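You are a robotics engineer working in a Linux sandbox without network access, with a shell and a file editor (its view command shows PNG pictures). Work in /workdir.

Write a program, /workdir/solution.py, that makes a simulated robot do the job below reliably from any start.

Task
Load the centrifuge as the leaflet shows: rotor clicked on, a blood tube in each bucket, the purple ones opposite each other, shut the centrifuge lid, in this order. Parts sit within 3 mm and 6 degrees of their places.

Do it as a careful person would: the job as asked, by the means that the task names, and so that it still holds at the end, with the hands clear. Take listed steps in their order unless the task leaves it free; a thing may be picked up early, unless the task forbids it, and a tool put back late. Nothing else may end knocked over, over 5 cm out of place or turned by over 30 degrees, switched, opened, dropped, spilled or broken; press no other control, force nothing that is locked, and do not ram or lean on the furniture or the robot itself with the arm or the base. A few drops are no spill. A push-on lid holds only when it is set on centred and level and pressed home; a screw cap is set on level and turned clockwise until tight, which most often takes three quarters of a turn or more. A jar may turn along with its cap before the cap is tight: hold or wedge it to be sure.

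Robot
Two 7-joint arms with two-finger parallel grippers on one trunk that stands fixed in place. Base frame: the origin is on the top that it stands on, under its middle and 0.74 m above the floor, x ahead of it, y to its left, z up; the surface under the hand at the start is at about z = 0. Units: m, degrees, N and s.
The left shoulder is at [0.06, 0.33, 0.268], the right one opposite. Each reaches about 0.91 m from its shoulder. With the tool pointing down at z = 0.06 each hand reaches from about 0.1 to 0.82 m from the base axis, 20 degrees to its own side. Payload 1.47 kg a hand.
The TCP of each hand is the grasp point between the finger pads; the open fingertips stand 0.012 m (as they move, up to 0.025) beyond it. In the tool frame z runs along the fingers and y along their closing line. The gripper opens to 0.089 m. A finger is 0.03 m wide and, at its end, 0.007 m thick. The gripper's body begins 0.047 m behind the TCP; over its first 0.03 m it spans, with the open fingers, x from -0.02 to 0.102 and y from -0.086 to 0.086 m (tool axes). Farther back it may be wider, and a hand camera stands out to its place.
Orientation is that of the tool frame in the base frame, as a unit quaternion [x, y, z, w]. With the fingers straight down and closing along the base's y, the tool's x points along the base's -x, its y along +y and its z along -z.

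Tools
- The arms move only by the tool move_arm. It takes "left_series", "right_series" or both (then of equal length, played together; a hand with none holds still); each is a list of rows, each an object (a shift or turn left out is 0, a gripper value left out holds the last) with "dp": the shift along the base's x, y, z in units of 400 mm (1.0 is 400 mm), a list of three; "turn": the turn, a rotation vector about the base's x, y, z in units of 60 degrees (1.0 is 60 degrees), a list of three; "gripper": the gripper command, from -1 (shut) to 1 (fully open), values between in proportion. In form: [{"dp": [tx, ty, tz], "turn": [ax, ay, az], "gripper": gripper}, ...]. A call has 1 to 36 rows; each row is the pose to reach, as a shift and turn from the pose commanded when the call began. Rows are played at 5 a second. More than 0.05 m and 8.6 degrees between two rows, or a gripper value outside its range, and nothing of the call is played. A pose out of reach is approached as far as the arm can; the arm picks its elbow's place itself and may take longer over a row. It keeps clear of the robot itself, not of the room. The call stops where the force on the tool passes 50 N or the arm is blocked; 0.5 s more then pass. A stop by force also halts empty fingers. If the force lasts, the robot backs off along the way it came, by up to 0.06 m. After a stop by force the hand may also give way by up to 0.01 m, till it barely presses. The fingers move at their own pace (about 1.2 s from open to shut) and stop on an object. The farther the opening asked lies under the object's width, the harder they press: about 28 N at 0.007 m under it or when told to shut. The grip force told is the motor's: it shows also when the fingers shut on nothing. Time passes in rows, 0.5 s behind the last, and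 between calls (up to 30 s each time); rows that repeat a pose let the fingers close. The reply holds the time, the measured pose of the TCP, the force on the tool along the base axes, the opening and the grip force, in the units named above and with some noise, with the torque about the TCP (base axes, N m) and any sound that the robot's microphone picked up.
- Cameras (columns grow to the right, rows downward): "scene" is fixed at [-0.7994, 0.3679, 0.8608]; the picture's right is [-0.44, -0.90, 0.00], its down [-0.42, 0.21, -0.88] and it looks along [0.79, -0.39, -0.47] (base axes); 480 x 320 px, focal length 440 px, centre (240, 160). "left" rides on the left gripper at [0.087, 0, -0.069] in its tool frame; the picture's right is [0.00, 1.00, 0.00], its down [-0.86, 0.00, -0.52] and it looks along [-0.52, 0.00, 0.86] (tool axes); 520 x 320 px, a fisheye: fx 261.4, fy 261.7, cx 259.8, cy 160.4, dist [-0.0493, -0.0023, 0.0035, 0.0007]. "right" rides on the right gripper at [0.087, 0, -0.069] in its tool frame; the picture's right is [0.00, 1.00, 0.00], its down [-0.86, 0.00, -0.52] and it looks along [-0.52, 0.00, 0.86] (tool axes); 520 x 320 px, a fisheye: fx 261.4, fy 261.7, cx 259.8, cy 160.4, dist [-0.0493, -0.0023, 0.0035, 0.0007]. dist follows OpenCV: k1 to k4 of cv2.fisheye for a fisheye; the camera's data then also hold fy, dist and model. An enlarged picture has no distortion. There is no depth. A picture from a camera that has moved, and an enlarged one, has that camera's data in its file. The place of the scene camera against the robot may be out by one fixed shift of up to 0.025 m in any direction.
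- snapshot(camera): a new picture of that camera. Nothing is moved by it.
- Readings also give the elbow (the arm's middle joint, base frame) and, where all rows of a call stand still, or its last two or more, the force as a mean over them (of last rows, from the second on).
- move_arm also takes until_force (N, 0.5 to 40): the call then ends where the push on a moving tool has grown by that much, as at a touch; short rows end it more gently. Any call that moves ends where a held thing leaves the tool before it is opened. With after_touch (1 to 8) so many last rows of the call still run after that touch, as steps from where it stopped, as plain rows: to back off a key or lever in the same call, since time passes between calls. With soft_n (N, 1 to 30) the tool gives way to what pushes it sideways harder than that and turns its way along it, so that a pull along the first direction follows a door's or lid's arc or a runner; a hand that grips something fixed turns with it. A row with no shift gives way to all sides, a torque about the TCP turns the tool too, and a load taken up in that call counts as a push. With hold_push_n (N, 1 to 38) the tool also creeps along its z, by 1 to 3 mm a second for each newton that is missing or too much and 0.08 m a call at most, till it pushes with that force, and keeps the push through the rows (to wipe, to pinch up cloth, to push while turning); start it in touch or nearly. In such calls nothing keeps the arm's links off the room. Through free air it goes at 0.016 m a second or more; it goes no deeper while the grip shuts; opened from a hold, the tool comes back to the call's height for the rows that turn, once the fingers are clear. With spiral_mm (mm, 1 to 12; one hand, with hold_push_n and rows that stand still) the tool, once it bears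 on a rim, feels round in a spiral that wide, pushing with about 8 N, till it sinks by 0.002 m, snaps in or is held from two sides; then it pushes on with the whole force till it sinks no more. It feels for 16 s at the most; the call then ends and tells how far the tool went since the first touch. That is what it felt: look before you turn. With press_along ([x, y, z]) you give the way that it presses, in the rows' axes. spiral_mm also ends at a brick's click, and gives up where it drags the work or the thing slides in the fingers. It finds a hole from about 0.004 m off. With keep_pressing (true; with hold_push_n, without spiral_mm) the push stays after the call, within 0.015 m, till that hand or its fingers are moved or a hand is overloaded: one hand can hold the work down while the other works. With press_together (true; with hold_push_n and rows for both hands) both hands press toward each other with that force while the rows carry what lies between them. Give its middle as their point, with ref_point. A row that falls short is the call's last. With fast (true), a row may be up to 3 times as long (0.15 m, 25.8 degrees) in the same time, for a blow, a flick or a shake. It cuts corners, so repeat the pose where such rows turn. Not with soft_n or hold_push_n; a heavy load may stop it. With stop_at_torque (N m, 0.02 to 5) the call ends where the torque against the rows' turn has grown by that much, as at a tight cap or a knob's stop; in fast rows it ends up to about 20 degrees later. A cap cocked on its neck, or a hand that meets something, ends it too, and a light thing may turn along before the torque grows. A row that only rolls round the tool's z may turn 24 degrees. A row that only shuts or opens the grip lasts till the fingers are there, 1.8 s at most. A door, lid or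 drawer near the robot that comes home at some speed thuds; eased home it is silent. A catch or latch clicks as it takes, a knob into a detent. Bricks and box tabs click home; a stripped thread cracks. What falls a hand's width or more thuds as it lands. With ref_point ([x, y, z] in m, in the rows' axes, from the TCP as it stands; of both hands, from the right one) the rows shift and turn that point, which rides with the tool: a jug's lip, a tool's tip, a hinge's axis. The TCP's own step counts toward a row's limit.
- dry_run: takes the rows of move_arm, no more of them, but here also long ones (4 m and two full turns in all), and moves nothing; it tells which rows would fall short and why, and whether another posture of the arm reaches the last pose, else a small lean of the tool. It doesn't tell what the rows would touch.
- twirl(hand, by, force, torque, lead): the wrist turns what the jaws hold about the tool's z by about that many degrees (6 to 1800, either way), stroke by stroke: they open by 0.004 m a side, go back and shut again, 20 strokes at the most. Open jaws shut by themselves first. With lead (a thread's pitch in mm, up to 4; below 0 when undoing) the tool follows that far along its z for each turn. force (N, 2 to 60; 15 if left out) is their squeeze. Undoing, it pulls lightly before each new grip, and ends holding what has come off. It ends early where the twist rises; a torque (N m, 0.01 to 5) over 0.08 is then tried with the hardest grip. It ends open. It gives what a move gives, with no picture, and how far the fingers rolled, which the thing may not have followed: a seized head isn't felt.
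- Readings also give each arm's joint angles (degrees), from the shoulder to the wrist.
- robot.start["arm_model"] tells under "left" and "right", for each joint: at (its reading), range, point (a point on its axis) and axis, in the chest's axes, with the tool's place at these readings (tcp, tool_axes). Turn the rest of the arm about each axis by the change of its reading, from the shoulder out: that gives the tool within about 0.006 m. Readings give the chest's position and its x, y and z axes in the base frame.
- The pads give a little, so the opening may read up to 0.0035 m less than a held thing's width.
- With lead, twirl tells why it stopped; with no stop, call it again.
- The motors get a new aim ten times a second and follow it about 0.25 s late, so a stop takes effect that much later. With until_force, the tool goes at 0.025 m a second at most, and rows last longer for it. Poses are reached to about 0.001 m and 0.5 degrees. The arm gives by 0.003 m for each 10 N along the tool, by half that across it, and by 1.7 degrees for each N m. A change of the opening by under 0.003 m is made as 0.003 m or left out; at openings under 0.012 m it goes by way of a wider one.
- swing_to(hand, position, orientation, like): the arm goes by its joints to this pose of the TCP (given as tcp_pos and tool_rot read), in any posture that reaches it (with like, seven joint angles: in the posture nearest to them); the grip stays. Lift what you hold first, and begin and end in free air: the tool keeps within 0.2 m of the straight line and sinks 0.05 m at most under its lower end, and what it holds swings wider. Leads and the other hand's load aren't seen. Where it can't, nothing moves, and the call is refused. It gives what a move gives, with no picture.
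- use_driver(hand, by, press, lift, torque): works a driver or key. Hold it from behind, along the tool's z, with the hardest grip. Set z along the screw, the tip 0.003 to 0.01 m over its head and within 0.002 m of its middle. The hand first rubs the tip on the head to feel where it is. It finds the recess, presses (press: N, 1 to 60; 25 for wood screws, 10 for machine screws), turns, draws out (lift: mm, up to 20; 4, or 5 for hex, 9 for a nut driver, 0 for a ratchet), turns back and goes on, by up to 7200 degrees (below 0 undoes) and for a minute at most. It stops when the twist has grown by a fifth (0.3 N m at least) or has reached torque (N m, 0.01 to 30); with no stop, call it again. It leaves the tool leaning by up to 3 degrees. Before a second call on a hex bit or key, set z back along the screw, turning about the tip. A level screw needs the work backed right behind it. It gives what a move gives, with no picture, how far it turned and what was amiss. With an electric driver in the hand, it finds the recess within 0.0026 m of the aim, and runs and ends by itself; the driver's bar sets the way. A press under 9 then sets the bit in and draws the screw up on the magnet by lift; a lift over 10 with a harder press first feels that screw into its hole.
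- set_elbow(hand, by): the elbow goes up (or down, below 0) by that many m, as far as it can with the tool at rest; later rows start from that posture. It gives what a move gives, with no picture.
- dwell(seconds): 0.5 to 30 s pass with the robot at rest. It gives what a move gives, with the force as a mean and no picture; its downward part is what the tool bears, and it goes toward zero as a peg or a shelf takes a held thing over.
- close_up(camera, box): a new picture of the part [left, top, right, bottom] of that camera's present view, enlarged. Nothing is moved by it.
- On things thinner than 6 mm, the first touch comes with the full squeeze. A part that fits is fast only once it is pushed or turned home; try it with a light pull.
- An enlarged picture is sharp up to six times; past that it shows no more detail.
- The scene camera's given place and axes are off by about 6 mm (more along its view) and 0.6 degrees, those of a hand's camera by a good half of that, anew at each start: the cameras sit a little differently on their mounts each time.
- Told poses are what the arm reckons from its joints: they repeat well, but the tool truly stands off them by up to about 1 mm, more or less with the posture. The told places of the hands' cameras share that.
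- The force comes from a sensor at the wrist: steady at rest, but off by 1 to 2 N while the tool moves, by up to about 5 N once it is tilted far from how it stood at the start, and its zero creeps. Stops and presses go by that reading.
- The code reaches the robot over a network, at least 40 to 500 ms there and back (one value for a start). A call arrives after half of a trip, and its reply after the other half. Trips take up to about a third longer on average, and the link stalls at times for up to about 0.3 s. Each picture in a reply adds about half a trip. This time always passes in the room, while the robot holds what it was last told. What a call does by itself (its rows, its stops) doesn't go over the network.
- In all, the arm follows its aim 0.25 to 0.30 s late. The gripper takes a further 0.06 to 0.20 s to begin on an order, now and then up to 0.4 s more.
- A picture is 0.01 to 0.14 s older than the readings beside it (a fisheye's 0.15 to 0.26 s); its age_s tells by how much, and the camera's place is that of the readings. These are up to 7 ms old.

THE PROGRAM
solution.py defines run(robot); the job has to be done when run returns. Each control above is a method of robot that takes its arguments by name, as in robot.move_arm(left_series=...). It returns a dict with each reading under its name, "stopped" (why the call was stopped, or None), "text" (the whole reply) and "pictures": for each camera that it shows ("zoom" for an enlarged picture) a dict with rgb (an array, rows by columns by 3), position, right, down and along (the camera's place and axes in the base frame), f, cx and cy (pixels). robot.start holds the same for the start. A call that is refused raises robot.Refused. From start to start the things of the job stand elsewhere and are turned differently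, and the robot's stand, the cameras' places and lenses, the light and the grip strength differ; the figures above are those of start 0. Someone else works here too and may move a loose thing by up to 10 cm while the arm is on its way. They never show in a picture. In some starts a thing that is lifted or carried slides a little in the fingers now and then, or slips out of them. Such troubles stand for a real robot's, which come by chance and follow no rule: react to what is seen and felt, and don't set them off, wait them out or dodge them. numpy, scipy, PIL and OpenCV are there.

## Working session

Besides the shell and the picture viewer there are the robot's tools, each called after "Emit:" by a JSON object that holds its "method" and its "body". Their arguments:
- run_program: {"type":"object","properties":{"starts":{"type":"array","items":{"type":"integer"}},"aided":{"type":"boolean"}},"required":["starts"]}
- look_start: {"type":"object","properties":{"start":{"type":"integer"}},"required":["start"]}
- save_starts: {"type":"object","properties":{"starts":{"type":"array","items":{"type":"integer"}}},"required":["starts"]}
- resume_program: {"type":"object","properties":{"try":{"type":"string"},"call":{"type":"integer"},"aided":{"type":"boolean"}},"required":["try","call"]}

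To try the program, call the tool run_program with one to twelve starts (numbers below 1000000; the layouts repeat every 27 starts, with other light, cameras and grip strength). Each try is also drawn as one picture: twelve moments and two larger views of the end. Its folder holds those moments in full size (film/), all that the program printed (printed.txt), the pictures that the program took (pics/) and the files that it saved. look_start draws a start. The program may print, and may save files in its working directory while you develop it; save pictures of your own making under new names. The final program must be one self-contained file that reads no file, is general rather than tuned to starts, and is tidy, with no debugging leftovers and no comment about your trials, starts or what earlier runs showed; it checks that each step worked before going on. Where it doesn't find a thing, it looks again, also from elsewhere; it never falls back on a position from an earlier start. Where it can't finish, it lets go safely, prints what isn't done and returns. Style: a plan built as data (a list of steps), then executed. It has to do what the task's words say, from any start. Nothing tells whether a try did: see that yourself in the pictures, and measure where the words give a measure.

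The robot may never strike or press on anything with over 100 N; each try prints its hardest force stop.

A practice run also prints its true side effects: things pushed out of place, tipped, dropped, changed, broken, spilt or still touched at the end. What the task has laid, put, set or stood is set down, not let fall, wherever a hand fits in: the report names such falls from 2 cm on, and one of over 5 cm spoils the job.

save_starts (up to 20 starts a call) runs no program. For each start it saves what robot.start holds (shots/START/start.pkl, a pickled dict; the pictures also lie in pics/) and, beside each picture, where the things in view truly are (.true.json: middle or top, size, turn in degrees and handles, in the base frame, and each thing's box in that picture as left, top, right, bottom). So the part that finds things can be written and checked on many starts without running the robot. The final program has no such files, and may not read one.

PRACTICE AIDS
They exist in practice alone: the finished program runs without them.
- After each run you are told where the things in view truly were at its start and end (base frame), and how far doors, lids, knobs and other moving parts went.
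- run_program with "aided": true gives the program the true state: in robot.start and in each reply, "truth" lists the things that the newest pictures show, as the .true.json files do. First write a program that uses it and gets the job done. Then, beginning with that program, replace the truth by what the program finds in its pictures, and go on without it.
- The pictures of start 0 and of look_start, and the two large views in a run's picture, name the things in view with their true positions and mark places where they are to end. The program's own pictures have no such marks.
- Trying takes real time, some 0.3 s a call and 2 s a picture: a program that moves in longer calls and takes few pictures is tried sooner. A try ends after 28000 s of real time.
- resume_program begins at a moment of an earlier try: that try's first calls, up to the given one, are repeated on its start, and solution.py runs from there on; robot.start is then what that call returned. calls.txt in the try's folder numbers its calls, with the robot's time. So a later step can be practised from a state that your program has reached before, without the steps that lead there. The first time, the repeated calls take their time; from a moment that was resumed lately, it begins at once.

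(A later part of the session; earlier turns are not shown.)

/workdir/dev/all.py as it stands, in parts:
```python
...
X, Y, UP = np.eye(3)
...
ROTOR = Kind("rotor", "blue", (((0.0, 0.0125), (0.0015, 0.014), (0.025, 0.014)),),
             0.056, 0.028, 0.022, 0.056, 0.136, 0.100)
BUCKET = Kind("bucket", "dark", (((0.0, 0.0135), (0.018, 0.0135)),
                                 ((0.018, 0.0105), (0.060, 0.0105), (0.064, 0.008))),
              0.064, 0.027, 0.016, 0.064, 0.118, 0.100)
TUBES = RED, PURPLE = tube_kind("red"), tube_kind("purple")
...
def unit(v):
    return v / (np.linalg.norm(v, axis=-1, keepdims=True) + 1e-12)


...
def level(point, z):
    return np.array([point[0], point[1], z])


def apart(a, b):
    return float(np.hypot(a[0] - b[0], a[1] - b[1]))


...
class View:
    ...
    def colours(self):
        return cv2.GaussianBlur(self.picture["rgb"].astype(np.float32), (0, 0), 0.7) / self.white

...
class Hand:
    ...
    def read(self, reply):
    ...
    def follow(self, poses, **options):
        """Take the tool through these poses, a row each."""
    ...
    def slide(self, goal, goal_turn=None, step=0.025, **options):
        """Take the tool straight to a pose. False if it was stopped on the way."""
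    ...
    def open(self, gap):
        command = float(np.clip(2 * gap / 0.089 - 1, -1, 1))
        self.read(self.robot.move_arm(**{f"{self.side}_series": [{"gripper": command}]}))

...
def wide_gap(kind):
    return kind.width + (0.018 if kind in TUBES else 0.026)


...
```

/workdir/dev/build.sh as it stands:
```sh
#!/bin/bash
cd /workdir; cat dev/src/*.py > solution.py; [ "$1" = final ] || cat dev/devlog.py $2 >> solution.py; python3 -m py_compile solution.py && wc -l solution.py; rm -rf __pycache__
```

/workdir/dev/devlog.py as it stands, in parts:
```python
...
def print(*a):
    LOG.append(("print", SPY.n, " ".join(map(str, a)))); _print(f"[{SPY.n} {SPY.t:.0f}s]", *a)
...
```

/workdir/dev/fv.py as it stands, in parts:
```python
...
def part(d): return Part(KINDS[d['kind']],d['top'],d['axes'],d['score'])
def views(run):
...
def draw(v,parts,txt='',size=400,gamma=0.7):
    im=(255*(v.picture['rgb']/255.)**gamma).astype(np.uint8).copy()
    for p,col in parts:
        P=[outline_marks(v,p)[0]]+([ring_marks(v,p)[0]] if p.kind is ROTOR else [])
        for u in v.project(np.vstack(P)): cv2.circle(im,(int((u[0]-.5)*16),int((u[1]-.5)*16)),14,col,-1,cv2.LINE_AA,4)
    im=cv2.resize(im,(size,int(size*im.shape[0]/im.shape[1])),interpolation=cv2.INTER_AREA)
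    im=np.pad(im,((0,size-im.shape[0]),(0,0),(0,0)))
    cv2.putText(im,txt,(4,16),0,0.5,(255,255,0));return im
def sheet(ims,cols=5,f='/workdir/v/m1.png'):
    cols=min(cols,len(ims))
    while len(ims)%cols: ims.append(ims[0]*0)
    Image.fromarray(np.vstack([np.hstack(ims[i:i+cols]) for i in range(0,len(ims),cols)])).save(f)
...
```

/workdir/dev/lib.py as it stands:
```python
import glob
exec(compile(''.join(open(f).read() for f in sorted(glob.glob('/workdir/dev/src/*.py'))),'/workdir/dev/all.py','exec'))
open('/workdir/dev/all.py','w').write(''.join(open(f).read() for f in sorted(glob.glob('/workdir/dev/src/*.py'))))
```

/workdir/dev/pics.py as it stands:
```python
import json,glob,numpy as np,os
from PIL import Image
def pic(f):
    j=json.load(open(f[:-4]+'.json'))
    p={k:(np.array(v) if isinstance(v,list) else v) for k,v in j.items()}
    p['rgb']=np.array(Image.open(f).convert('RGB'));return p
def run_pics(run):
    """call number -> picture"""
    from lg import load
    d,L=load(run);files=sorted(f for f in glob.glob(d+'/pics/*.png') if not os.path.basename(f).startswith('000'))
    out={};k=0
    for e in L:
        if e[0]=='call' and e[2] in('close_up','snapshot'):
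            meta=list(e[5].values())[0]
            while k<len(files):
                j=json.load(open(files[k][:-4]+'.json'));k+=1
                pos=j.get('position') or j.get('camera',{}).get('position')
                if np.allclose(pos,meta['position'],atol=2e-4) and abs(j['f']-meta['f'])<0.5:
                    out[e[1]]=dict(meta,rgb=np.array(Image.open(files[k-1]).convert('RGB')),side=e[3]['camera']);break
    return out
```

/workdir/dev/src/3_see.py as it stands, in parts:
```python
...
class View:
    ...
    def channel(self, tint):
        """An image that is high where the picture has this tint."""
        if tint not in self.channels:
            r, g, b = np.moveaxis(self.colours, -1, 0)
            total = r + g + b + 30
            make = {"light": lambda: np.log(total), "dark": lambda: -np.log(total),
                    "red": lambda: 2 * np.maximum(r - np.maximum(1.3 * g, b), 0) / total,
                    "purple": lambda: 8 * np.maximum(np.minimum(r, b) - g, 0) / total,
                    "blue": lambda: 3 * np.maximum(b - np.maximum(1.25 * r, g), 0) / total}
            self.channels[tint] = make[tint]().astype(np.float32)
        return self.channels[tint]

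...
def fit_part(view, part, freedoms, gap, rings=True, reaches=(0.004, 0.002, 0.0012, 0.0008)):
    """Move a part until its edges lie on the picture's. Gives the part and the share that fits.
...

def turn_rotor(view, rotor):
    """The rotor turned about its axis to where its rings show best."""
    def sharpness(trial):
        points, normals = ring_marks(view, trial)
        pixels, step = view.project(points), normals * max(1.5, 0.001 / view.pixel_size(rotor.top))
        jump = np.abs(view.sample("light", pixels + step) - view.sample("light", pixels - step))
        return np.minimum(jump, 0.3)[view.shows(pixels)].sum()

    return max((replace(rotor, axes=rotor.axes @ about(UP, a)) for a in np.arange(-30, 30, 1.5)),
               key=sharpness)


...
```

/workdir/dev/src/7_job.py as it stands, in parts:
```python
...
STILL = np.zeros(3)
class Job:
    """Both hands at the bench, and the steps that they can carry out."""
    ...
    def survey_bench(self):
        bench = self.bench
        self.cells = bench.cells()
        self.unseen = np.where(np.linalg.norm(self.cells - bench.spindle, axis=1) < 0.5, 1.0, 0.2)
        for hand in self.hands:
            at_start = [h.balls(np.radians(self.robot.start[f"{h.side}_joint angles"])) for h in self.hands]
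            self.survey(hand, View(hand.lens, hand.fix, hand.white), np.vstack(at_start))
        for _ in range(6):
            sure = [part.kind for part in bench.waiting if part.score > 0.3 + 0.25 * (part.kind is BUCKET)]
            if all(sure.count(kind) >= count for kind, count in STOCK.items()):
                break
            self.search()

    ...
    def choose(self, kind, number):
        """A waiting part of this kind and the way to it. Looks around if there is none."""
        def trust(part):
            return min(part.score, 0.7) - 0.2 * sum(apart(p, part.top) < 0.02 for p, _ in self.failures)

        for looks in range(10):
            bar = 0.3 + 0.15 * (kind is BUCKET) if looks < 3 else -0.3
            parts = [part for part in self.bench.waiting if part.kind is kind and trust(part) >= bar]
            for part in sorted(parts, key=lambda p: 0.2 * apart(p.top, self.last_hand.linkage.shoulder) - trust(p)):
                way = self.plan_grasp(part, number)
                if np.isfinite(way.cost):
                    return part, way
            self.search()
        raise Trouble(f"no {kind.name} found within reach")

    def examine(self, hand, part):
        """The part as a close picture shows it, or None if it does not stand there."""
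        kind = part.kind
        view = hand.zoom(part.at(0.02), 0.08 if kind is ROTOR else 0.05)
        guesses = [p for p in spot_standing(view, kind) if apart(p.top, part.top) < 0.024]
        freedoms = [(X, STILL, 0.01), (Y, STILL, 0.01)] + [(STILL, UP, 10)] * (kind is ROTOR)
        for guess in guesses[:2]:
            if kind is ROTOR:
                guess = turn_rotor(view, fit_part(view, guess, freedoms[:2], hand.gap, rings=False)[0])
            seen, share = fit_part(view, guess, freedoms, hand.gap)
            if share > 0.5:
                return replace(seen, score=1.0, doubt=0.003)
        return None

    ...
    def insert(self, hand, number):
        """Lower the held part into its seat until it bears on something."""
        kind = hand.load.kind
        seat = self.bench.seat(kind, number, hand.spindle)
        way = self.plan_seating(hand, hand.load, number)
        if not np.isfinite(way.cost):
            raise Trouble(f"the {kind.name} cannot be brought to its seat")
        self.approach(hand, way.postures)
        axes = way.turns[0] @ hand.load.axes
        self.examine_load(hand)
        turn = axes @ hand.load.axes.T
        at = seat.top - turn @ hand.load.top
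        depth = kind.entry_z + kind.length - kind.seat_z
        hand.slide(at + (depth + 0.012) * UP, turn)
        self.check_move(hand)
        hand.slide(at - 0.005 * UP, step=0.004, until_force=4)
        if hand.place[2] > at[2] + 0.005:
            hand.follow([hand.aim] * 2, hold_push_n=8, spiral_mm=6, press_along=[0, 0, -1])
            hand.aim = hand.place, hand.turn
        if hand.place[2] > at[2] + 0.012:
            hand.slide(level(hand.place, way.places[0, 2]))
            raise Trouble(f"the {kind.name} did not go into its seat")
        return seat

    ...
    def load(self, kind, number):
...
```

View /workdir/v/m1.png

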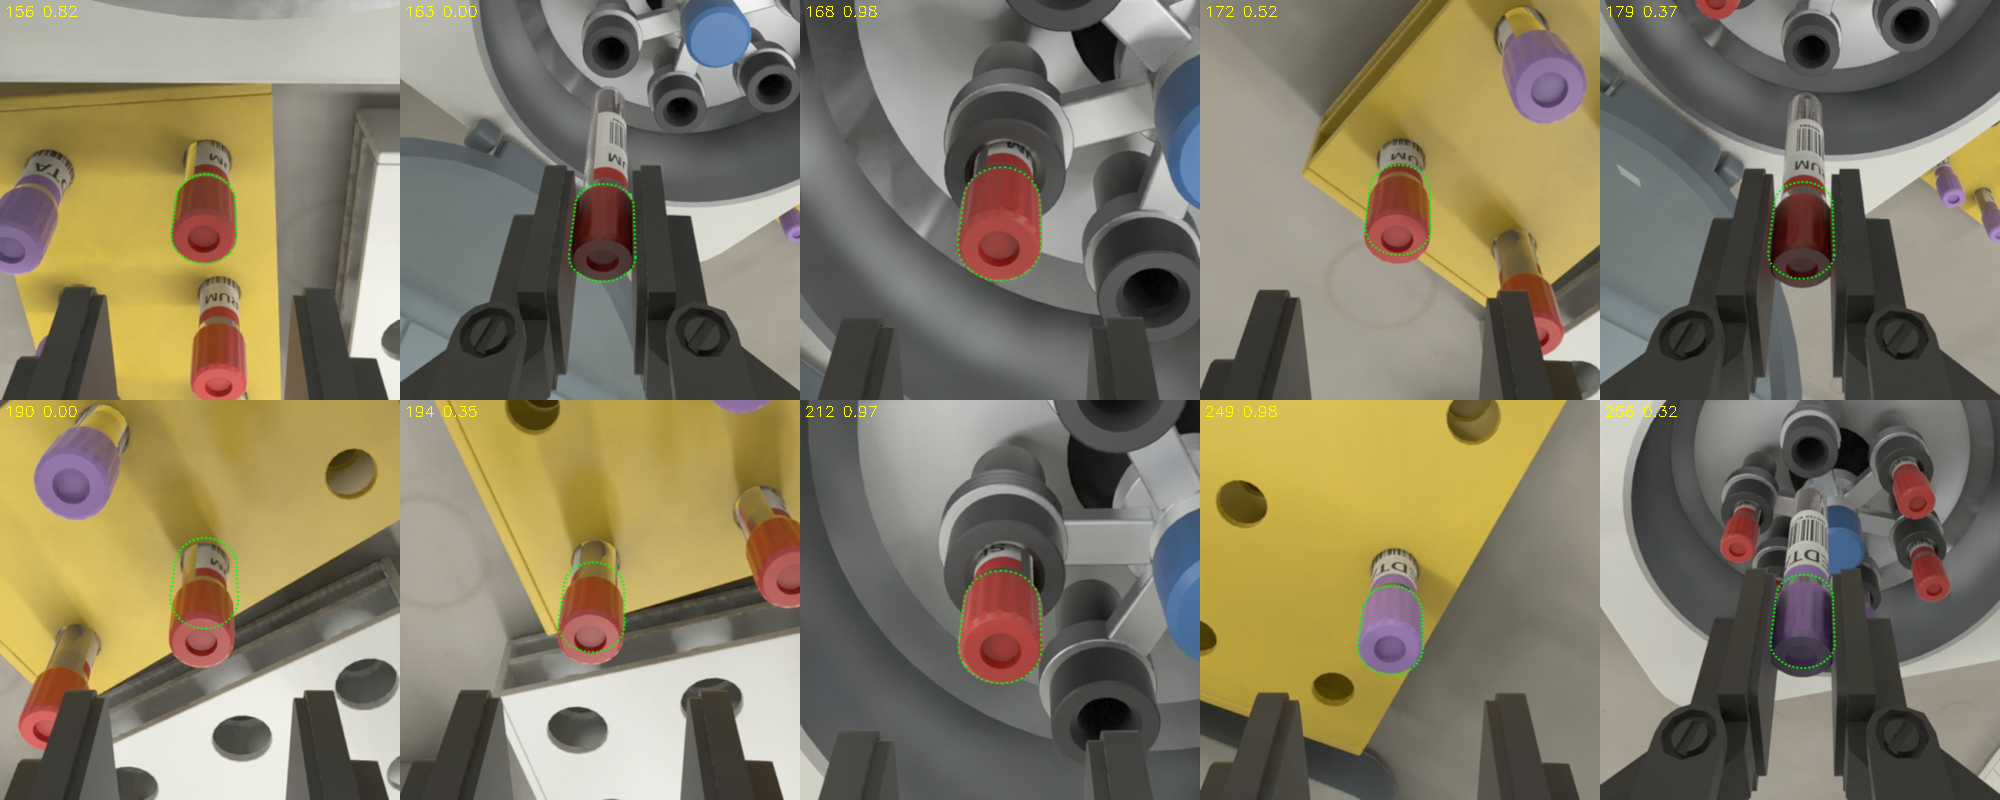

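```bash
cd /workdir/dev; cat > t12.py <<'EOF'
from fv import *
L,V=views(12)
def at(n,pts):
    v=V[n];k=v.size[0]/400
    for name,(u,w) in pts.items():
        c=v.colours[int(w*k),int(u*k)];print(n,name,c.round(0),(c/c[0]).round(2),end=' | ')
    print()
at(190,dict(top=(202,240),rim=(202,260),side=(202,203),yellow=(260,150),shade=(180,110),purple=(75,90),pside=(85,52),holder=(300,200)))
at(163,dict(top=(202,258),rim=(202,275),side=(202,215),finger=(160,215),blood=(208,105)))
at(256,dict(top=(202,250),rim=(202,270),side=(202,205),knob=(243,135),lid=(10,10)))
print(V[190].white)
EOF
python3 t12.py
```

```text
190 top [150.  68.  69.] [1.   0.45 0.46] | 190 rim [168.  71.  71.] [1.   0.42 0.43] | 190 side [102.  33.  13.] [1.   0.32 0.12] | 190 yellow [170. 143.  75.] [1.   0.84 0.44] | 190 shade [115.  91.  26.] [1.   0.79 0.23] | 190 purple [ 88.  65. 116.] [1.   0.74 1.31] | 190 pside [ 82.  61. 104.] [1.   0.75 1.27] | 190 holder [43. 38. 29.] [1.   0.88 0.66] | 
163 top [38. 22. 21.] [1.   0.58 0.55] | 163 rim [54. 36. 34.] [1.   0.66 0.63] | 163 side [72. 26. 24.] [1.   0.36 0.34] | 163 finger [24. 24. 23.] [1.   0.98 0.93] | 163 blood [67. 62. 63.] [1.   0.93 0.95] | 
256 top [32. 26. 39.] [1.   0.82 1.24] | 256 rim [37. 32. 44.] [1.   0.87 1.18] | 256 side [73. 54. 89.] [1.   0.74 1.22] | 256 knob [ 37.  67. 117.] [1.   1.81 3.16] | 256 lid [193. 192. 192.] [1. 1. 1.] | 
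[1.0220873  1.02036636 0.95754634]
```

```bash
cd /workdir; python3 - <<'EOF'
p='dev/src/3_see.py';s=open(p).read()
a=s.index('            total = r + g + b + 30');b=s.index('        return self.channels[tint]')
s=s[:a]+'''            make = {"light": lambda: np.log(r + g + b + 30), "dark": lambda: -np.log(r + g + b + 30),
                    "red": lambda: np.clip((r - g - np.maximum(0.6 * (g - b), b - g)) / (0.4 * r + 8), 0, 1),
                    "purple": lambda: np.clip((np.minimum(r, b) - g) / (0.2 * np.minimum(r, b) + 5), 0, 1),
                    "blue": lambda: np.clip((b - np.maximum(1.25 * r, g)) / (0.35 * b + 8), 0, 1)}
            self.channels[tint] = make[tint]().astype(np.float32)
'''+s[b:]
s=s.replace('''def turn_rotor(view, rotor):''','''def fit_from_around(view, part, freedoms, gap, offsets, rings=True):
    """The best of the fits that begin with the part shifted by each of the offsets."""
    return max((fit_part(view, replace(part, top=part.top + offset), freedoms, gap, rings) for offset in offsets),
               key=lambda fit: fit[1])


def turn_rotor(view, rotor):''')
open(p,'w').write(s)
p='dev/src/7_job.py';s=open(p).read()
s=s.replace('''            if kind is ROTOR:
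                guess = turn_rotor(view, fit_part(view, guess, freedoms[:2], hand.gap, rings=False)[0])
            seen, share = fit_part(view, guess, freedoms, hand.gap)
            if share > 0.5:''','''            away = unit(level(guess.top - view.place, 0.0))
            seen, share = fit_from_around(view, guess, freedoms[:2], hand.gap,
                                          np.outer([0, -0.005, -0.01, 0.005], away), rings=False)
            if kind is ROTOR:
                seen, share = fit_part(view, turn_rotor(view, seen), freedoms, hand.gap)
            if share > 0.55:''')
open(p,'w').write(s)
EOF
cd dev; cat t1.py; cat > t12.py <<'EOF'
from fv import *
import sys
run=sys.argv[1];L,V=views(run);ims=[]
class H:
    def __init__(s,v,gap): s.v=v;s.gap=gap
    def zoom(s,*a): return s.v
last=None;T={}
for e in L:
    if e[0]=='call' and 'truth' in e[4]: T[e[1]]=e[4]['truth']
    if e[0]=='chosen': ch=part(e[2])
    if e[0]=='enter' and e[2]=='examine':
        n=e[1]+1;r=Job.examine(None,H(V[n],wide_gap(ch.kind)),ch)
        tr=min([t for t in T.get(n,[])] or [None],key=lambda t:apart(t['centre'],ch.top) if t else 0)
        sh=fit_part(V[n],r,[(X,STILL,0.01),(Y,STILL,0.01)],wide_gap(ch.kind))[1] if r else 0
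        print(n,ch.kind.name,r and (r.top[:2]*1000).round(1),tr and tr['centre'],round(sh,2))
        if ch.kind in TUBES: ims.append(draw(V[n],[(r,(0,255,0))] if r else [],f'{n} {sh:.2f}',size=300))
sheet(ims,8)
EOF
OMP_NUM_THREADS=1 python3 t12.py 12
```

```text
import sys,time; sys.path.insert(0,'/workdir/dev')
from lib import *
import vis
for s in range(27):
    d=vis.start(s);c,r,b=vis.cframe(s);c=c+0.012*b;T=vis.truth(s);out=[]
    t0=time.time()
    V=[View(d['pictures'][h]) for h in('left','right')]
    B=[spot_bowl(v) for v in V]
    p,sc=max(B,key=lambda x:x[1]);hd=spot_heading(V,p)
    out.append(f"{[(round(apart(p,c),3),round(x,2)) for p,x in B]} hd {wrap(hd-heading(r)):.0f}")
    t1=time.time()
    for k,n in ((ROTOR,'rotor'),(BUCKET,'bucket'),(RED,'blood tube'),(PURPLE,'blood tube')):
        tr=[t['centre'] for t in T if t['name']==n];good=[];bad=[]
        for v in V:
            for f in spot_standing(v,k):
                e=min(apart(f.top,t) for t in tr);(good if e<0.016 else bad).append(round(f.score,1))
        out.append(f"{k.name[:3]} {len(good)} {min(good,default=0)} F{bad}")
    print(s,' | '.join(out),round(t1-t0,1),round(time.time()-t1,1))
32 rotor [ 480.4 -423.6] None 0.77
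55 bucket [ 209.6 -291.8] None 0.68
75 bucket [135.8  88.1] None 0.81
91 bucket [   2.  -148.6] None 0.82
107 bucket [63.3 77.4] None 0.7
123 bucket [358.6  49.5] None 0.75
140 bucket [353.3 134. ] None 0.88
156 red tube [271.4 -54.6] None 0.98
172 red tube [227.   46.8] None 0.98
190 red tube [233.3 -22.7] None 0.97
194 red tube [195.8   9.5] None 1.0
200 red tube [234.6 -22.8] None 1.0
216 red tube [196.4   9.7] None 0.98
232 purple tube [303.5 -19.6] None 0.81
249 purple tube [265.7  13.3] None 1.0
```

View /workdir/v/m1.png

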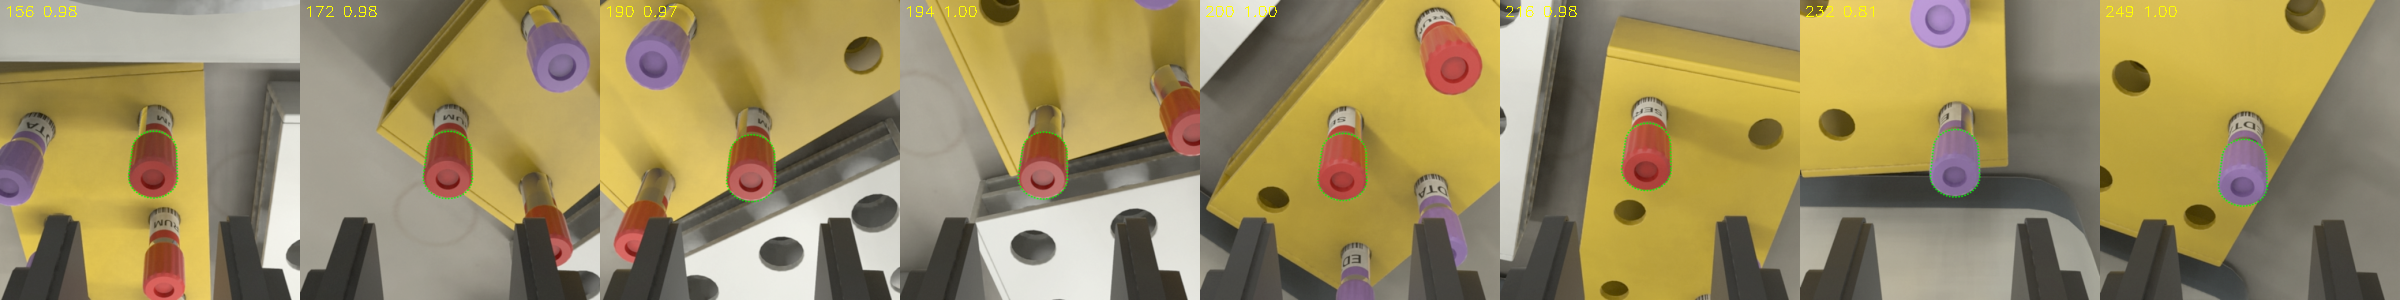

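```bash
cd /workdir; python3 - <<'EOF'
import pickle
L=pickle.load(open('runs/012_start0/log.pkl','rb'))
print([(e[1],e[2],len(e[4]['truth'])) for e in L if e[0]=='call' and e[4].get('truth')][:14])
for e in L:
    if e[0]=='call' and e[1] in (163,165): print(e[1],list(e[5]),e[4].get('truth',[])[:2])
p='dev/src/7_job.py';s=open(p).read()
s=s.replace('''        hand.slide(at - 0.005 * UP, step=0.004, until_force=4)
        if hand.place[2] > at[2] + 0.005:
            hand.follow(''','''        for force in (4, 6, 8, 10):
            hand.slide(level(hand.aim[0], at[2] - 0.005), step=0.004, until_force=force)
            hand.aim = hand.place, hand.turn
            if hand.place[2] < at[2] + 0.005:
                break
        else:
            hand.follow(''')
open(p,'w').write(s)
EOF
dev/build.sh dev; cd dev; OMP_NUM_THREADS=1 python3 t1.py | cut -d'|' -f2- | cut -c1-170
```

```text
[(1, 'swing_to', 14), (2, 'swing_to', 16), (3, 'close_up', 16), (4, 'swing_to', 16), (5, 'close_up', 16), (6, 'swing_to', 16), (7, 'close_up', 16), (8, 'swing_to', 16), (9, 'close_up', 16), (10, 'swing_to', 15), (11, 'swing_to', 14), (12, 'swing_to', 14), (13, 'swing_to', 16), (14, 'swing_to', 16)]
163 ['zoom'] [{'name': 'bucket', 'centre': [0.351, -0.147, 0.086], 'size': [0.027, 0.026, 0.064], 'yaw': 52.0, 'tilt': 0, 'foot_top_z': [0.054, 0.118]}, {'name': 'bucket', 'centre': [0.432, -0.167, 0.086], 'size': [0.027, 0.026, 0.064], 'yaw': 118.0, 'tilt': 0, 'foot_top_z': [0.054, 0.118]}]
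165 [] [{'name': 'bucket', 'centre': [0.351, -0.147, 0.086], 'size': [0.027, 0.026, 0.064], 'yaw': 52.0, 'tilt': 0, 'foot_top_z': [0.054, 0.118]}, {'name': 'bucket', 'centre': [0.432, -0.167, 0.086], 'size': [0.027, 0.026, 0.064], 'yaw': 118.0, 'tilt': 0, 'foot_top_z': [0.054, 0.118]}]
1609 solution.py
 rot 2 0.8 F[] | buc 7 0.9 F[0.5, 0.4, 0.4, 0.4, 0.3, 0.3, 0.5, 0.4, 0.4, 0.4, 0.4, 0.3, 0.3, 0.3, 0.3] | red 7 0.9 F[0.5] | pur 4 0.8 F[] 0.2 0.1
 rot 2 0.7 F[0.7] | buc 7 0.8 F[0.6, 0.4, 0.4, 0.4, 0.4, 0.3, 0.3, 0.3, 0.7, 0.7, 0.5, 0.4, 0.3] | red 5 0.8 F[0.5] | pur 2 0.6 F[] 0.2 0.1
 rot 2 0.8 F[] | buc 5 0.9 F[0.4, 0.3, 0.3, 0.3, 0.4, 0.4, 0.4, 0.3, 0.3, 0.3] | red 8 0.9 F[0.5, 0.5, 0.3] | pur 4 0.9 F[] 0.2 0.1
 rot 2 0.8 F[] | buc 6 0.7 F[0.5, 0.3, 0.3, 0.5, 0.4, 0.4, 0.4, 0.4, 0.4, 0.3] | red 8 0.8 F[0.5] | pur 4 0.8 F[] 0.2 0.1
 rot 2 0.8 F[] | buc 3 0.9 F[0.4, 0.3, 0.3, 0.3, 0.5, 0.5, 0.4, 0.4, 0.4] | red 5 0.9 F[0.5, 0.4, 0.4] | pur 4 0.7 F[] 0.2 0.1
 rot 2 0.7 F[] | buc 7 0.9 F[0.5, 0.4, 0.3, 0.3, 0.3, 0.5, 0.4, 0.4, 0.4, 0.4, 0.3] | red 5 0.9 F[0.3, 0.4] | pur 4 0.7 F[] 0.2 0.1
 rot 1 0.8 F[] | buc 6 1.0 F[0.4, 0.4, 0.3, 0.4, 0.4, 0.3, 0.3, 0.3, 0.3] | red 8 0.9 F[0.4, 0.5] | pur 4 0.7 F[] 0.2 0.1
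 rot 2 0.8 F[0.8] | buc 5 0.8 F[0.6, 0.5, 0.5, 0.4, 0.4, 0.4, 0.4, 0.4, 0.3] | red 4 1.0 F[0.5] | pur 2 0.9 F[] 0.2 0.2
 rot 2 0.9 F[] | buc 5 0.7 F[0.4, 0.4, 0.3, 0.3, 0.3, 0.3, 0.4, 0.4, 0.4, 0.4, 0.3, 0.3, 0.3, 0.3, 0.3] | red 7 0.8 F[0.4] | pur 4 0.9 F[] 0.2 0.1
 rot 2 0.8 F[0.8] | buc 4 0.8 F[0.6, 0.3, 0.6, 0.4, 0.4, 0.4, 0.4, 0.3, 0.3, 0.3] | red 4 0.9 F[0.4] | pur 2 0.8 F[] 0.2 0.1
 rot 2 0.8 F[0.7] | buc 5 0.8 F[0.7, 0.5, 0.5, 0.4, 0.4, 0.3, 0.3, 0.3] | red 1 1.0 F[0.4, 0.6, 0.5] | pur 2 0.9 F[] 0.2 0.1
 rot 2 0.9 F[] | buc 11 0.7 F[0.5, 0.5, 0.5, 0.5, 0.4, 0.4, 0.4, 0.3, 0.3, 0.3, 0.3, 0.3, 0.3, 0.3, 0.6, 0.5, 0.5, 0.4, 0.3, 0.3] | red 1 0.9 F[0.5, 0.5, 0.5] | pur 0 0 F
 rot 2 0.8 F[0.3] | buc 9 0.9 F[0.6, 0.6, 0.5, 0.4, 0.4, 0.4, 0.4, 0.4, 0.4, 0.3, 0.3, 0.3, 0.7, 0.6, 0.6, 0.4, 0.3] | red 1 0.9 F[0.4, 0.5] | pur 0 0 F[] 0.2 0.2
 rot 2 0.9 F[] | buc 5 1.0 F[0.4, 0.4, 0.3, 0.4, 0.4, 0.4, 0.4, 0.4, 0.3, 0.3, 0.3] | red 4 0.9 F[0.5] | pur 3 0.7 F[] 0.2 0.1
 rot 2 0.8 F[] | buc 4 1.0 F[0.5, 0.4, 0.4, 0.4, 0.3, 0.3, 0.5, 0.4, 0.4, 0.4, 0.4] | red 7 0.9 F[0.3, 0.5] | pur 4 0.8 F[] 0.2 0.1
 rot 2 0.9 F[] | buc 1 1.0 F[0.5, 0.4, 0.4, 0.3, 0.5, 0.5, 0.4] | red 4 0.9 F[0.5, 0.5, 0.5] | pur 3 0.8 F[] 0.2 0.1
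 rot 2 0.9 F[0.8] | buc 5 0.4 F[0.4, 0.5, 0.4, 0.4, 0.4, 0.3, 0.3, 0.3] | red 4 0.9 F[0.5] | pur 2 0.9 F[] 0.2 0.1
 rot 2 0.9 F[] | buc 5 0.9 F[0.4, 0.3, 0.3, 0.5, 0.4, 0.4, 0.4, 0.3, 0.3, 0.3] | red 7 0.8 F[0.6] | pur 4 0.8 F[] 0.2 0.1
 rot 2 0.8 F[0.9] | buc 4 0.4 F[0.3, 0.5, 0.4, 0.4, 0.4, 0.4, 0.4, 0.4, 0.3, 0.3, 0.3] | red 4 0.9 F[0.5] | pur 2 1.0 F[] 0.2 0.2
 rot 2 0.9 F[] | buc 7 0.8 F[0.4, 0.4, 0.4, 0.4, 0.3, 0.3, 0.3, 0.5, 0.4, 0.4, 0.4, 0.3] | red 7 0.9 F[0.5, 0.5] | pur 4 0.9 F[] 0.2 0.1
 rot 2 0.8 F[0.7] | buc 5 0.5 F[0.4, 0.5, 0.4, 0.3, 0.3, 0.3, 0.3] | red 4 0.9 F[0.5] | pur 2 0.9 F[] 0.2 0.1
 rot 2 0.7 F[] | buc 5 0.4 F[0.6, 0.5, 0.5, 0.4, 0.4, 0.4, 0.4, 0.3, 0.3, 0.4] | red 4 0.9 F[0.6, 0.5, 0.4] | pur 2 0.9 F[] 0.2 0.1
 rot 2 0.7 F[] | buc 6 0.8 F[0.3, 0.3, 0.3, 0.3, 0.3, 0.3, 0.4, 0.4, 0.4, 0.3] | red 8 0.8 F[0.6] | pur 4 0.6 F[] 0.2 0.1
 rot 2 0.8 F[] | buc 6 0.9 F[0.6, 0.5, 0.3, 0.3, 0.4, 0.4, 0.4, 0.4, 0.4, 0.4, 0.4, 0.4, 0.4] | red 5 0.9 F[0.5] | pur 4 0.9 F[] 0.2 0.1
 rot 2 0.8 F[] | buc 7 0.4 F[0.3, 0.3, 0.3, 0.3, 0.3, 0.3, 0.4, 0.4, 0.4, 0.4, 0.4, 0.3] | red 7 0.9 F[0.4] | pur 4 0.8 F[] 0.2 0.1
 rot 2 0.9 F[] | buc 8 0.9 F[0.5, 0.4, 0.4, 0.3, 0.5, 0.5, 0.4, 0.4, 0.4, 0.4, 0.4, 0.4, 0.4, 0.3, 0.3, 0.3, 0.3, 0.3, 0.3] | red 7 0.9 F[0.4, 0.5] | pur 4 0.8 F[] 0.2 0.
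 rot 2 0.8 F[0.8] | buc 10 0.8 F[0.5, 0.5, 0.5, 0.4, 0.4, 0.4, 0.3, 0.3, 0.3, 0.8, 0.7, 0.6, 0.4] | red 3 0.8 F[0.5] | pur 2 0.7 F[] 0.2 0.1
```

```bash
cd /workdir; python3 - <<'EOF'
p='dev/src/7_job.py';s=open(p).read()
s=s.replace("if part.score > 0.3 + 0.25 * (part.kind is BUCKET)]","if part.score > 0.62]")
s=s.replace("bar = 0.3 + 0.15 * (kind is BUCKET) if looks < 3 else -0.3","bar = 0.55 if looks < 3 else -0.3")
open(p,'w').write(s)
EOF
dev/build.sh dev
```

```text
1609 solution.py
```

Emit:
{"method": "run_program", "body": {"starts": [38,37,48,31], "aided": true}}

```text
start 38: the program ran to its end; ended at 309 s after 160 calls; force stops 0; side effects: cf bucket is still touched; picture: runs/013_start38/film.png
truly, at the start (base frame, m): bucket middle [0.284, -0.028, 0.032], turned 175.0 degrees; bucket middle [0.282, 0.063, 0.032], turned -126.0 degrees; bucket middle [0.328, 0.031, 0.032], turned 134.0 degrees; bucket middle [0.406, 0.086, 0.032], turned 136.0 degrees; bucket middle [0.157, -0.007, 0.032], turned 62.0 degrees; bucket middle [0.555, 0.264, 0.032], turned 90.0 degrees; blood tube middle [0.119, 0.179, 0.048], turned -15.0 degrees; blood tube middle [0.117, 0.109, 0.048], turned 10.0 degrees; blood tube middle [0.188, 0.179, 0.048], turned 35.0 degrees; blood tube middle [0.155, 0.214, 0.048], turned 60.0 degrees; blood tube middle [0.153, 0.144, 0.048], turned 85.0 degrees; blood tube middle [0.083, 0.144, 0.048], turned 110.0 degrees; rotor middle [0.586, 0.469, 0.028], turned 138.0 degrees; centrifuge lid middle [0.214, 0.422, 0.246], turned to 100.0 degrees (shut 0.0, open 100.0)
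truly, at the end (base frame, m): bucket middle [0.289, 0.28, 0.086], turned -32.0 degrees; bucket middle [0.309, 0.361, 0.086], turned -124.0 degrees; bucket middle [0.275, 0.326, 0.086], turned 44.0 degrees; bucket middle [0.296, 0.273, 0.189], turned -140.0 degrees; bucket middle [0.355, 0.35, 0.086], turned 58.0 degrees; bucket middle [0.555, 0.264, 0.032], turned 90.0 degrees; blood tube middle [0.119, 0.179, 0.048], turned -15.0 degrees; blood tube middle [0.117, 0.109, 0.048], turned 10.0 degrees; blood tube middle [0.188, 0.179, 0.048], turned 35.0 degrees; blood tube middle [0.155, 0.214, 0.048], turned 60.0 degrees; blood tube middle [0.153, 0.144, 0.048], turned 85.0 degrees; blood tube middle [0.083, 0.144, 0.048], turned 110.0 degrees; rotor middle [0.322, 0.315, 0.108], turned -134.0 degrees; centrifuge lid middle [0.214, 0.422, 0.246], turned to 100.0 degrees (shut 0.0, open 100.0); centrifuge middle [0.329, 0.308, 0.067], turned 45.0 degrees; tube rack middle [0.136, 0.161, 0.023], turned 45.0 degrees
truly, parts that move: centrifuge lid turns from 0 (shut) to 100 (open) degrees: 100 at the start, 100 to 100 on the way, 100 at the end
[20 31s] look for the parts: the other arm is in the way
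[124 214s] hang a bucket in ring 4: the bucket is not in its seat
[142 256s] hang a bucket in ring 4: the bucket did not go into its seat
[151 282s] hang a bucket in ring 4: the bucket did not go into its seat
[160 308s] hang a bucket in ring 4: the bucket did not go into its seat
[160 308s] Not done: hang a bucket in ring 4; hang a bucket in ring 5; hang a bucket in ring 6; put a red tube in bucket 2; put a red tube in bucket 3; put a red tube in bucket 5; put a red tube in bucket 6; put a purple tube in bucket 1; put a purple tube in bucket 4; shut the lid; take the hands away
[160 308s] real 677s cpu 18s

start 37: the program ran to its end; ended at 0 s after 0 calls; force stops 0; side effects: none; picture: runs/013_start37/film.png
truly, at the start (base frame, m): bucket middle [0.428, -0.219, 0.032], turned 162.0 degrees; bucket middle [0.281, -0.242, 0.032], turned 19.0 degrees; bucket middle [0.265, -0.189, 0.032], turned -68.0 degrees; bucket middle [0.111, 0.21, 0.032], turned -176.0 degrees; bucket middle [0.068, -0.042, 0.032], turned 81.0 degrees; bucket middle [0.078, -0.137, 0.032], turned 173.0 degrees; blood tube middle [0.161, 0.082, 0.048], turned -63.0 degrees; blood tube middle [0.109, 0.037, 0.048], turned -38.0 degrees; blood tube middle [0.209, 0.032, 0.048], turned -13.0 degrees; blood tube middle [0.211, 0.08, 0.048], turned 12.0 degrees; blood tube middle [0.159, 0.035, 0.048], turned 37.0 degrees; blood tube middle [0.111, 0.085, 0.048], turned 62.0 degrees; rotor middle [0.676, -0.197, 0.028], turned -170.0 degrees; centrifuge lid middle [0.45, 0.148, 0.246], turned to 100.0 degrees (shut 0.0, open 100.0)
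truly, at the end (base frame, m): bucket middle [0.428, -0.219, 0.032], turned 162.0 degrees; bucket middle [0.281, -0.242, 0.032], turned 19.0 degrees; bucket middle [0.265, -0.189, 0.032], turned -68.0 degrees; bucket middle [0.111, 0.21, 0.032], turned -176.0 degrees; bucket middle [0.068, -0.042, 0.032], turned 81.0 degrees; bucket middle [0.078, -0.137, 0.032], turned 173.0 degrees; blood tube middle [0.161, 0.082, 0.048], turned -63.0 degrees; blood tube middle [0.109, 0.037, 0.048], turned -38.0 degrees; blood tube middle [0.209, 0.032, 0.048], turned -13.0 degrees; blood tube middle [0.211, 0.08, 0.048], turned 12.0 degrees; blood tube middle [0.159, 0.035, 0.048], turned 37.0 degrees; blood tube middle [0.111, 0.085, 0.048], turned 62.0 degrees; rotor middle [0.676, -0.197, 0.028], turned -170.0 degrees; centrifuge lid middle [0.45, 0.148, 0.246], turned to 100.0 degrees (shut 0.0, open 100.0)
truly, parts that move: centrifuge lid turns from 0 (shut) to 100 (open) degrees: 100 at the start, 100 to 100 on the way, 100 at the end
[0 0s] measure the centrifuge: no free way for the left arm
[0 0s] measure the centrifuge: no free way for the left arm
[0 0s] measure the centrifuge: no free way for the left arm
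[0 0s] measure the centrifuge: no free way for the left arm
[0 0s] Not done: measure the centrifuge; look for the parts; click the rotor on; hang a bucket in ring 1; hang a bucket in ring 2; hang a bucket in ring 3; hang a bucket in ring 4; hang a bucket in ring 5; hang a bucket in ring 6; put a red tube in bucket 2; put a red tube in bucket 3; put a red tube in bucket 5; put a red tube in bucket 6; put a purple tube in bucket 1; put a purple tube in bucket 4; shut the lid; take the hands away
[0 0s] real 2s cpu 2s

start 48: the program ran to its end; ended at 113 s after 67 calls; force stops 0; side effects: none; picture: runs/013_start48/film.png
truly, at the start (base frame, m): bucket middle [0.525, 0.52, 0.032], turned 78.0 degrees; bucket middle [0.595, 0.37, 0.032], turned 180.0 degrees; bucket middle [0.125, 0.267, 0.032], turned 155.0 degrees; bucket middle [0.171, 0.483, 0.032], turned -164.0 degrees; bucket middle [0.266, 0.673, 0.032], turned -179.0 degrees; bucket middle [0.313, 0.714, 0.032], turned 2.0 degrees; blood tube middle [0.41, 0.594, 0.048], turned -152.0 degrees; blood tube middle [0.363, 0.645, 0.048], turned -127.0 degrees; blood tube middle [0.36, 0.545, 0.048], turned -102.0 degrees; blood tube middle [0.408, 0.544, 0.048], turned -77.0 degrees; blood tube middle [0.362, 0.595, 0.048], turned -52.0 degrees; blood tube middle [0.411, 0.644, 0.048], turned -27.0 degrees; rotor middle [0.177, 0.057, 0.028], turned -27.0 degrees; centrifuge lid middle [0.497, 0.3, 0.246], turned to 100.0 degrees (shut 0.0, open 100.0)
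truly, at the end (base frame, m): bucket middle [0.525, 0.52, 0.032], turned 78.0 degrees; bucket middle [0.595, 0.37, 0.032], turned 180.0 degrees; bucket middle [0.125, 0.267, 0.032], turned 155.0 degrees; bucket middle [0.171, 0.483, 0.032], turned -164.0 degrees; bucket middle [0.266, 0.673, 0.032], turned -179.0 degrees; bucket middle [0.313, 0.714, 0.032], turned 2.0 degrees; blood tube middle [0.41, 0.594, 0.048], turned -152.0 degrees; blood tube middle [0.363, 0.645, 0.048], turned -127.0 degrees; blood tube middle [0.36, 0.545, 0.048], turned -102.0 degrees; blood tube middle [0.408, 0.544, 0.048], turned -77.0 degrees; blood tube middle [0.362, 0.595, 0.048], turned -52.0 degrees; blood tube middle [0.411, 0.644, 0.048], turned -27.0 degrees; rotor middle [0.345, 0.3, 0.108], turned 90.0 degrees; centrifuge lid middle [0.497, 0.3, 0.246], turned to 100.0 degrees (shut 0.0, open 100.0); centrifuge middle [0.335, 0.3, 0.067], turned -90.0 degrees; bucket rack middle [0.255, 0.545, 0.02], turned -90.0 degrees
truly, parts that move: centrifuge lid turns from 0 (shut) to 100 (open) degrees: 100 at the start, 100 to 100 on the way, 100 at the end
[59 96s] hang a bucket in ring 1: no free way for the right arm
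[61 100s] hang a bucket in ring 1: no free way for the right arm
[64 106s] hang a bucket in ring 1: no free way for the right arm
[67 113s] hang a bucket in ring 1: no free way for the right arm
[67 113s] Not done: hang a bucket in ring 1; hang a bucket in ring 2; hang a bucket in ring 3; hang a bucket in ring 4; hang a bucket in ring 5; hang a bucket in ring 6; put a red tube in bucket 2; put a red tube in bucket 3; put a red tube in bucket 5; put a red tube in bucket 6; put a purple tube in bucket 1; put a purple tube in bucket 4; shut the lid; take the hands away
[67 113s] real 201s cpu 19s

start 31: the program ran to its end; ended at 144 s after 73 calls; force stops 0; side effects: none; picture: runs/013_start31/film.png
truly, at the start (base frame, m): bucket middle [0.167, -0.294, 0.032], turned 13.0 degrees; bucket middle [0.314, 0.018, 0.032], turned -28.0 degrees; bucket middle [0.495, 0.007, 0.032], turned -109.0 degrees; bucket middle [0.057, -0.199, 0.032], turned 55.0 degrees; bucket middle [0.103, -0.232, 0.032], turned 150.0 degrees; bucket middle [0.007, -0.112, 0.032], turned 151.0 degrees; blood tube middle [0.221, -0.004, 0.048], turned -110.0 degrees; blood tube middle [0.152, 0.003, 0.048], turned -85.0 degrees; blood tube middle [0.217, -0.073, 0.048], turned -60.0 degrees; blood tube middle [0.253, -0.042, 0.048], turned -35.0 degrees; blood tube middle [0.185, -0.035, 0.048], turned -10.0 degrees; blood tube middle [0.189, 0.034, 0.048], turned 15.0 degrees; rotor middle [0.465, -0.596, 0.028], turned 159.0 degrees; centrifuge lid middle [0.493, -0.143, 0.246], turned to 100.0 degrees (shut 0.0, open 100.0)
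truly, at the end (base frame, m): bucket middle [0.167, -0.294, 0.032], turned 13.0 degrees; bucket middle [0.314, 0.018, 0.032], turned -28.0 degrees; bucket middle [0.495, 0.007, 0.032], turned -109.0 degrees; bucket middle [0.057, -0.199, 0.032], turned 55.0 degrees; bucket middle [0.419, -0.285, 0.086], turned 44.0 degrees; bucket middle [0.007, -0.112, 0.032], turned 151.0 degrees; blood tube middle [0.221, -0.004, 0.048], turned -110.0 degrees; blood tube middle [0.152, 0.003, 0.048], turned -85.0 degrees; blood tube middle [0.217, -0.073, 0.048], turned -60.0 degrees; blood tube middle [0.253, -0.042, 0.048], turned -35.0 degrees; blood tube middle [0.185, -0.035, 0.048], turned -10.0 degrees; blood tube middle [0.189, 0.034, 0.048], turned 15.0 degrees; rotor middle [0.385, -0.251, 0.108], turned -105.0 degrees; centrifuge lid middle [0.493, -0.143, 0.246], turned to 100.0 degrees (shut 0.0, open 100.0); centrifuge middle [0.378, -0.258, 0.067], turned -45.0 degrees; bucket rack middle [0.148, -0.141, 0.02], turned -45.0 degrees
truly, parts that move: centrifuge lid turns from 0 (shut) to 100 (open) degrees: 100 at the start, 100 to 100 on the way, 100 at the end
[69 128s] hang a bucket in ring 2: no free way for the left arm
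[71 135s] hang a bucket in ring 2: no free way for the left arm
[72 140s] hang a bucket in ring 2: no free way for the left arm
[73 144s] hang a bucket in ring 2: no free way for the left arm
[73 144s] Not done: hang a bucket in ring 2; hang a bucket in ring 3; hang a bucket in ring 4; hang a bucket in ring 5; hang a bucket in ring 6; put a red tube in bucket 2; put a red tube in bucket 3; put a red tube in bucket 5; put a red tube in bucket 6; put a purple tube in bucket 1; put a purple tube in bucket 4; shut the lid; take the hands away
[73 144s] real 260s cpu 25s
```

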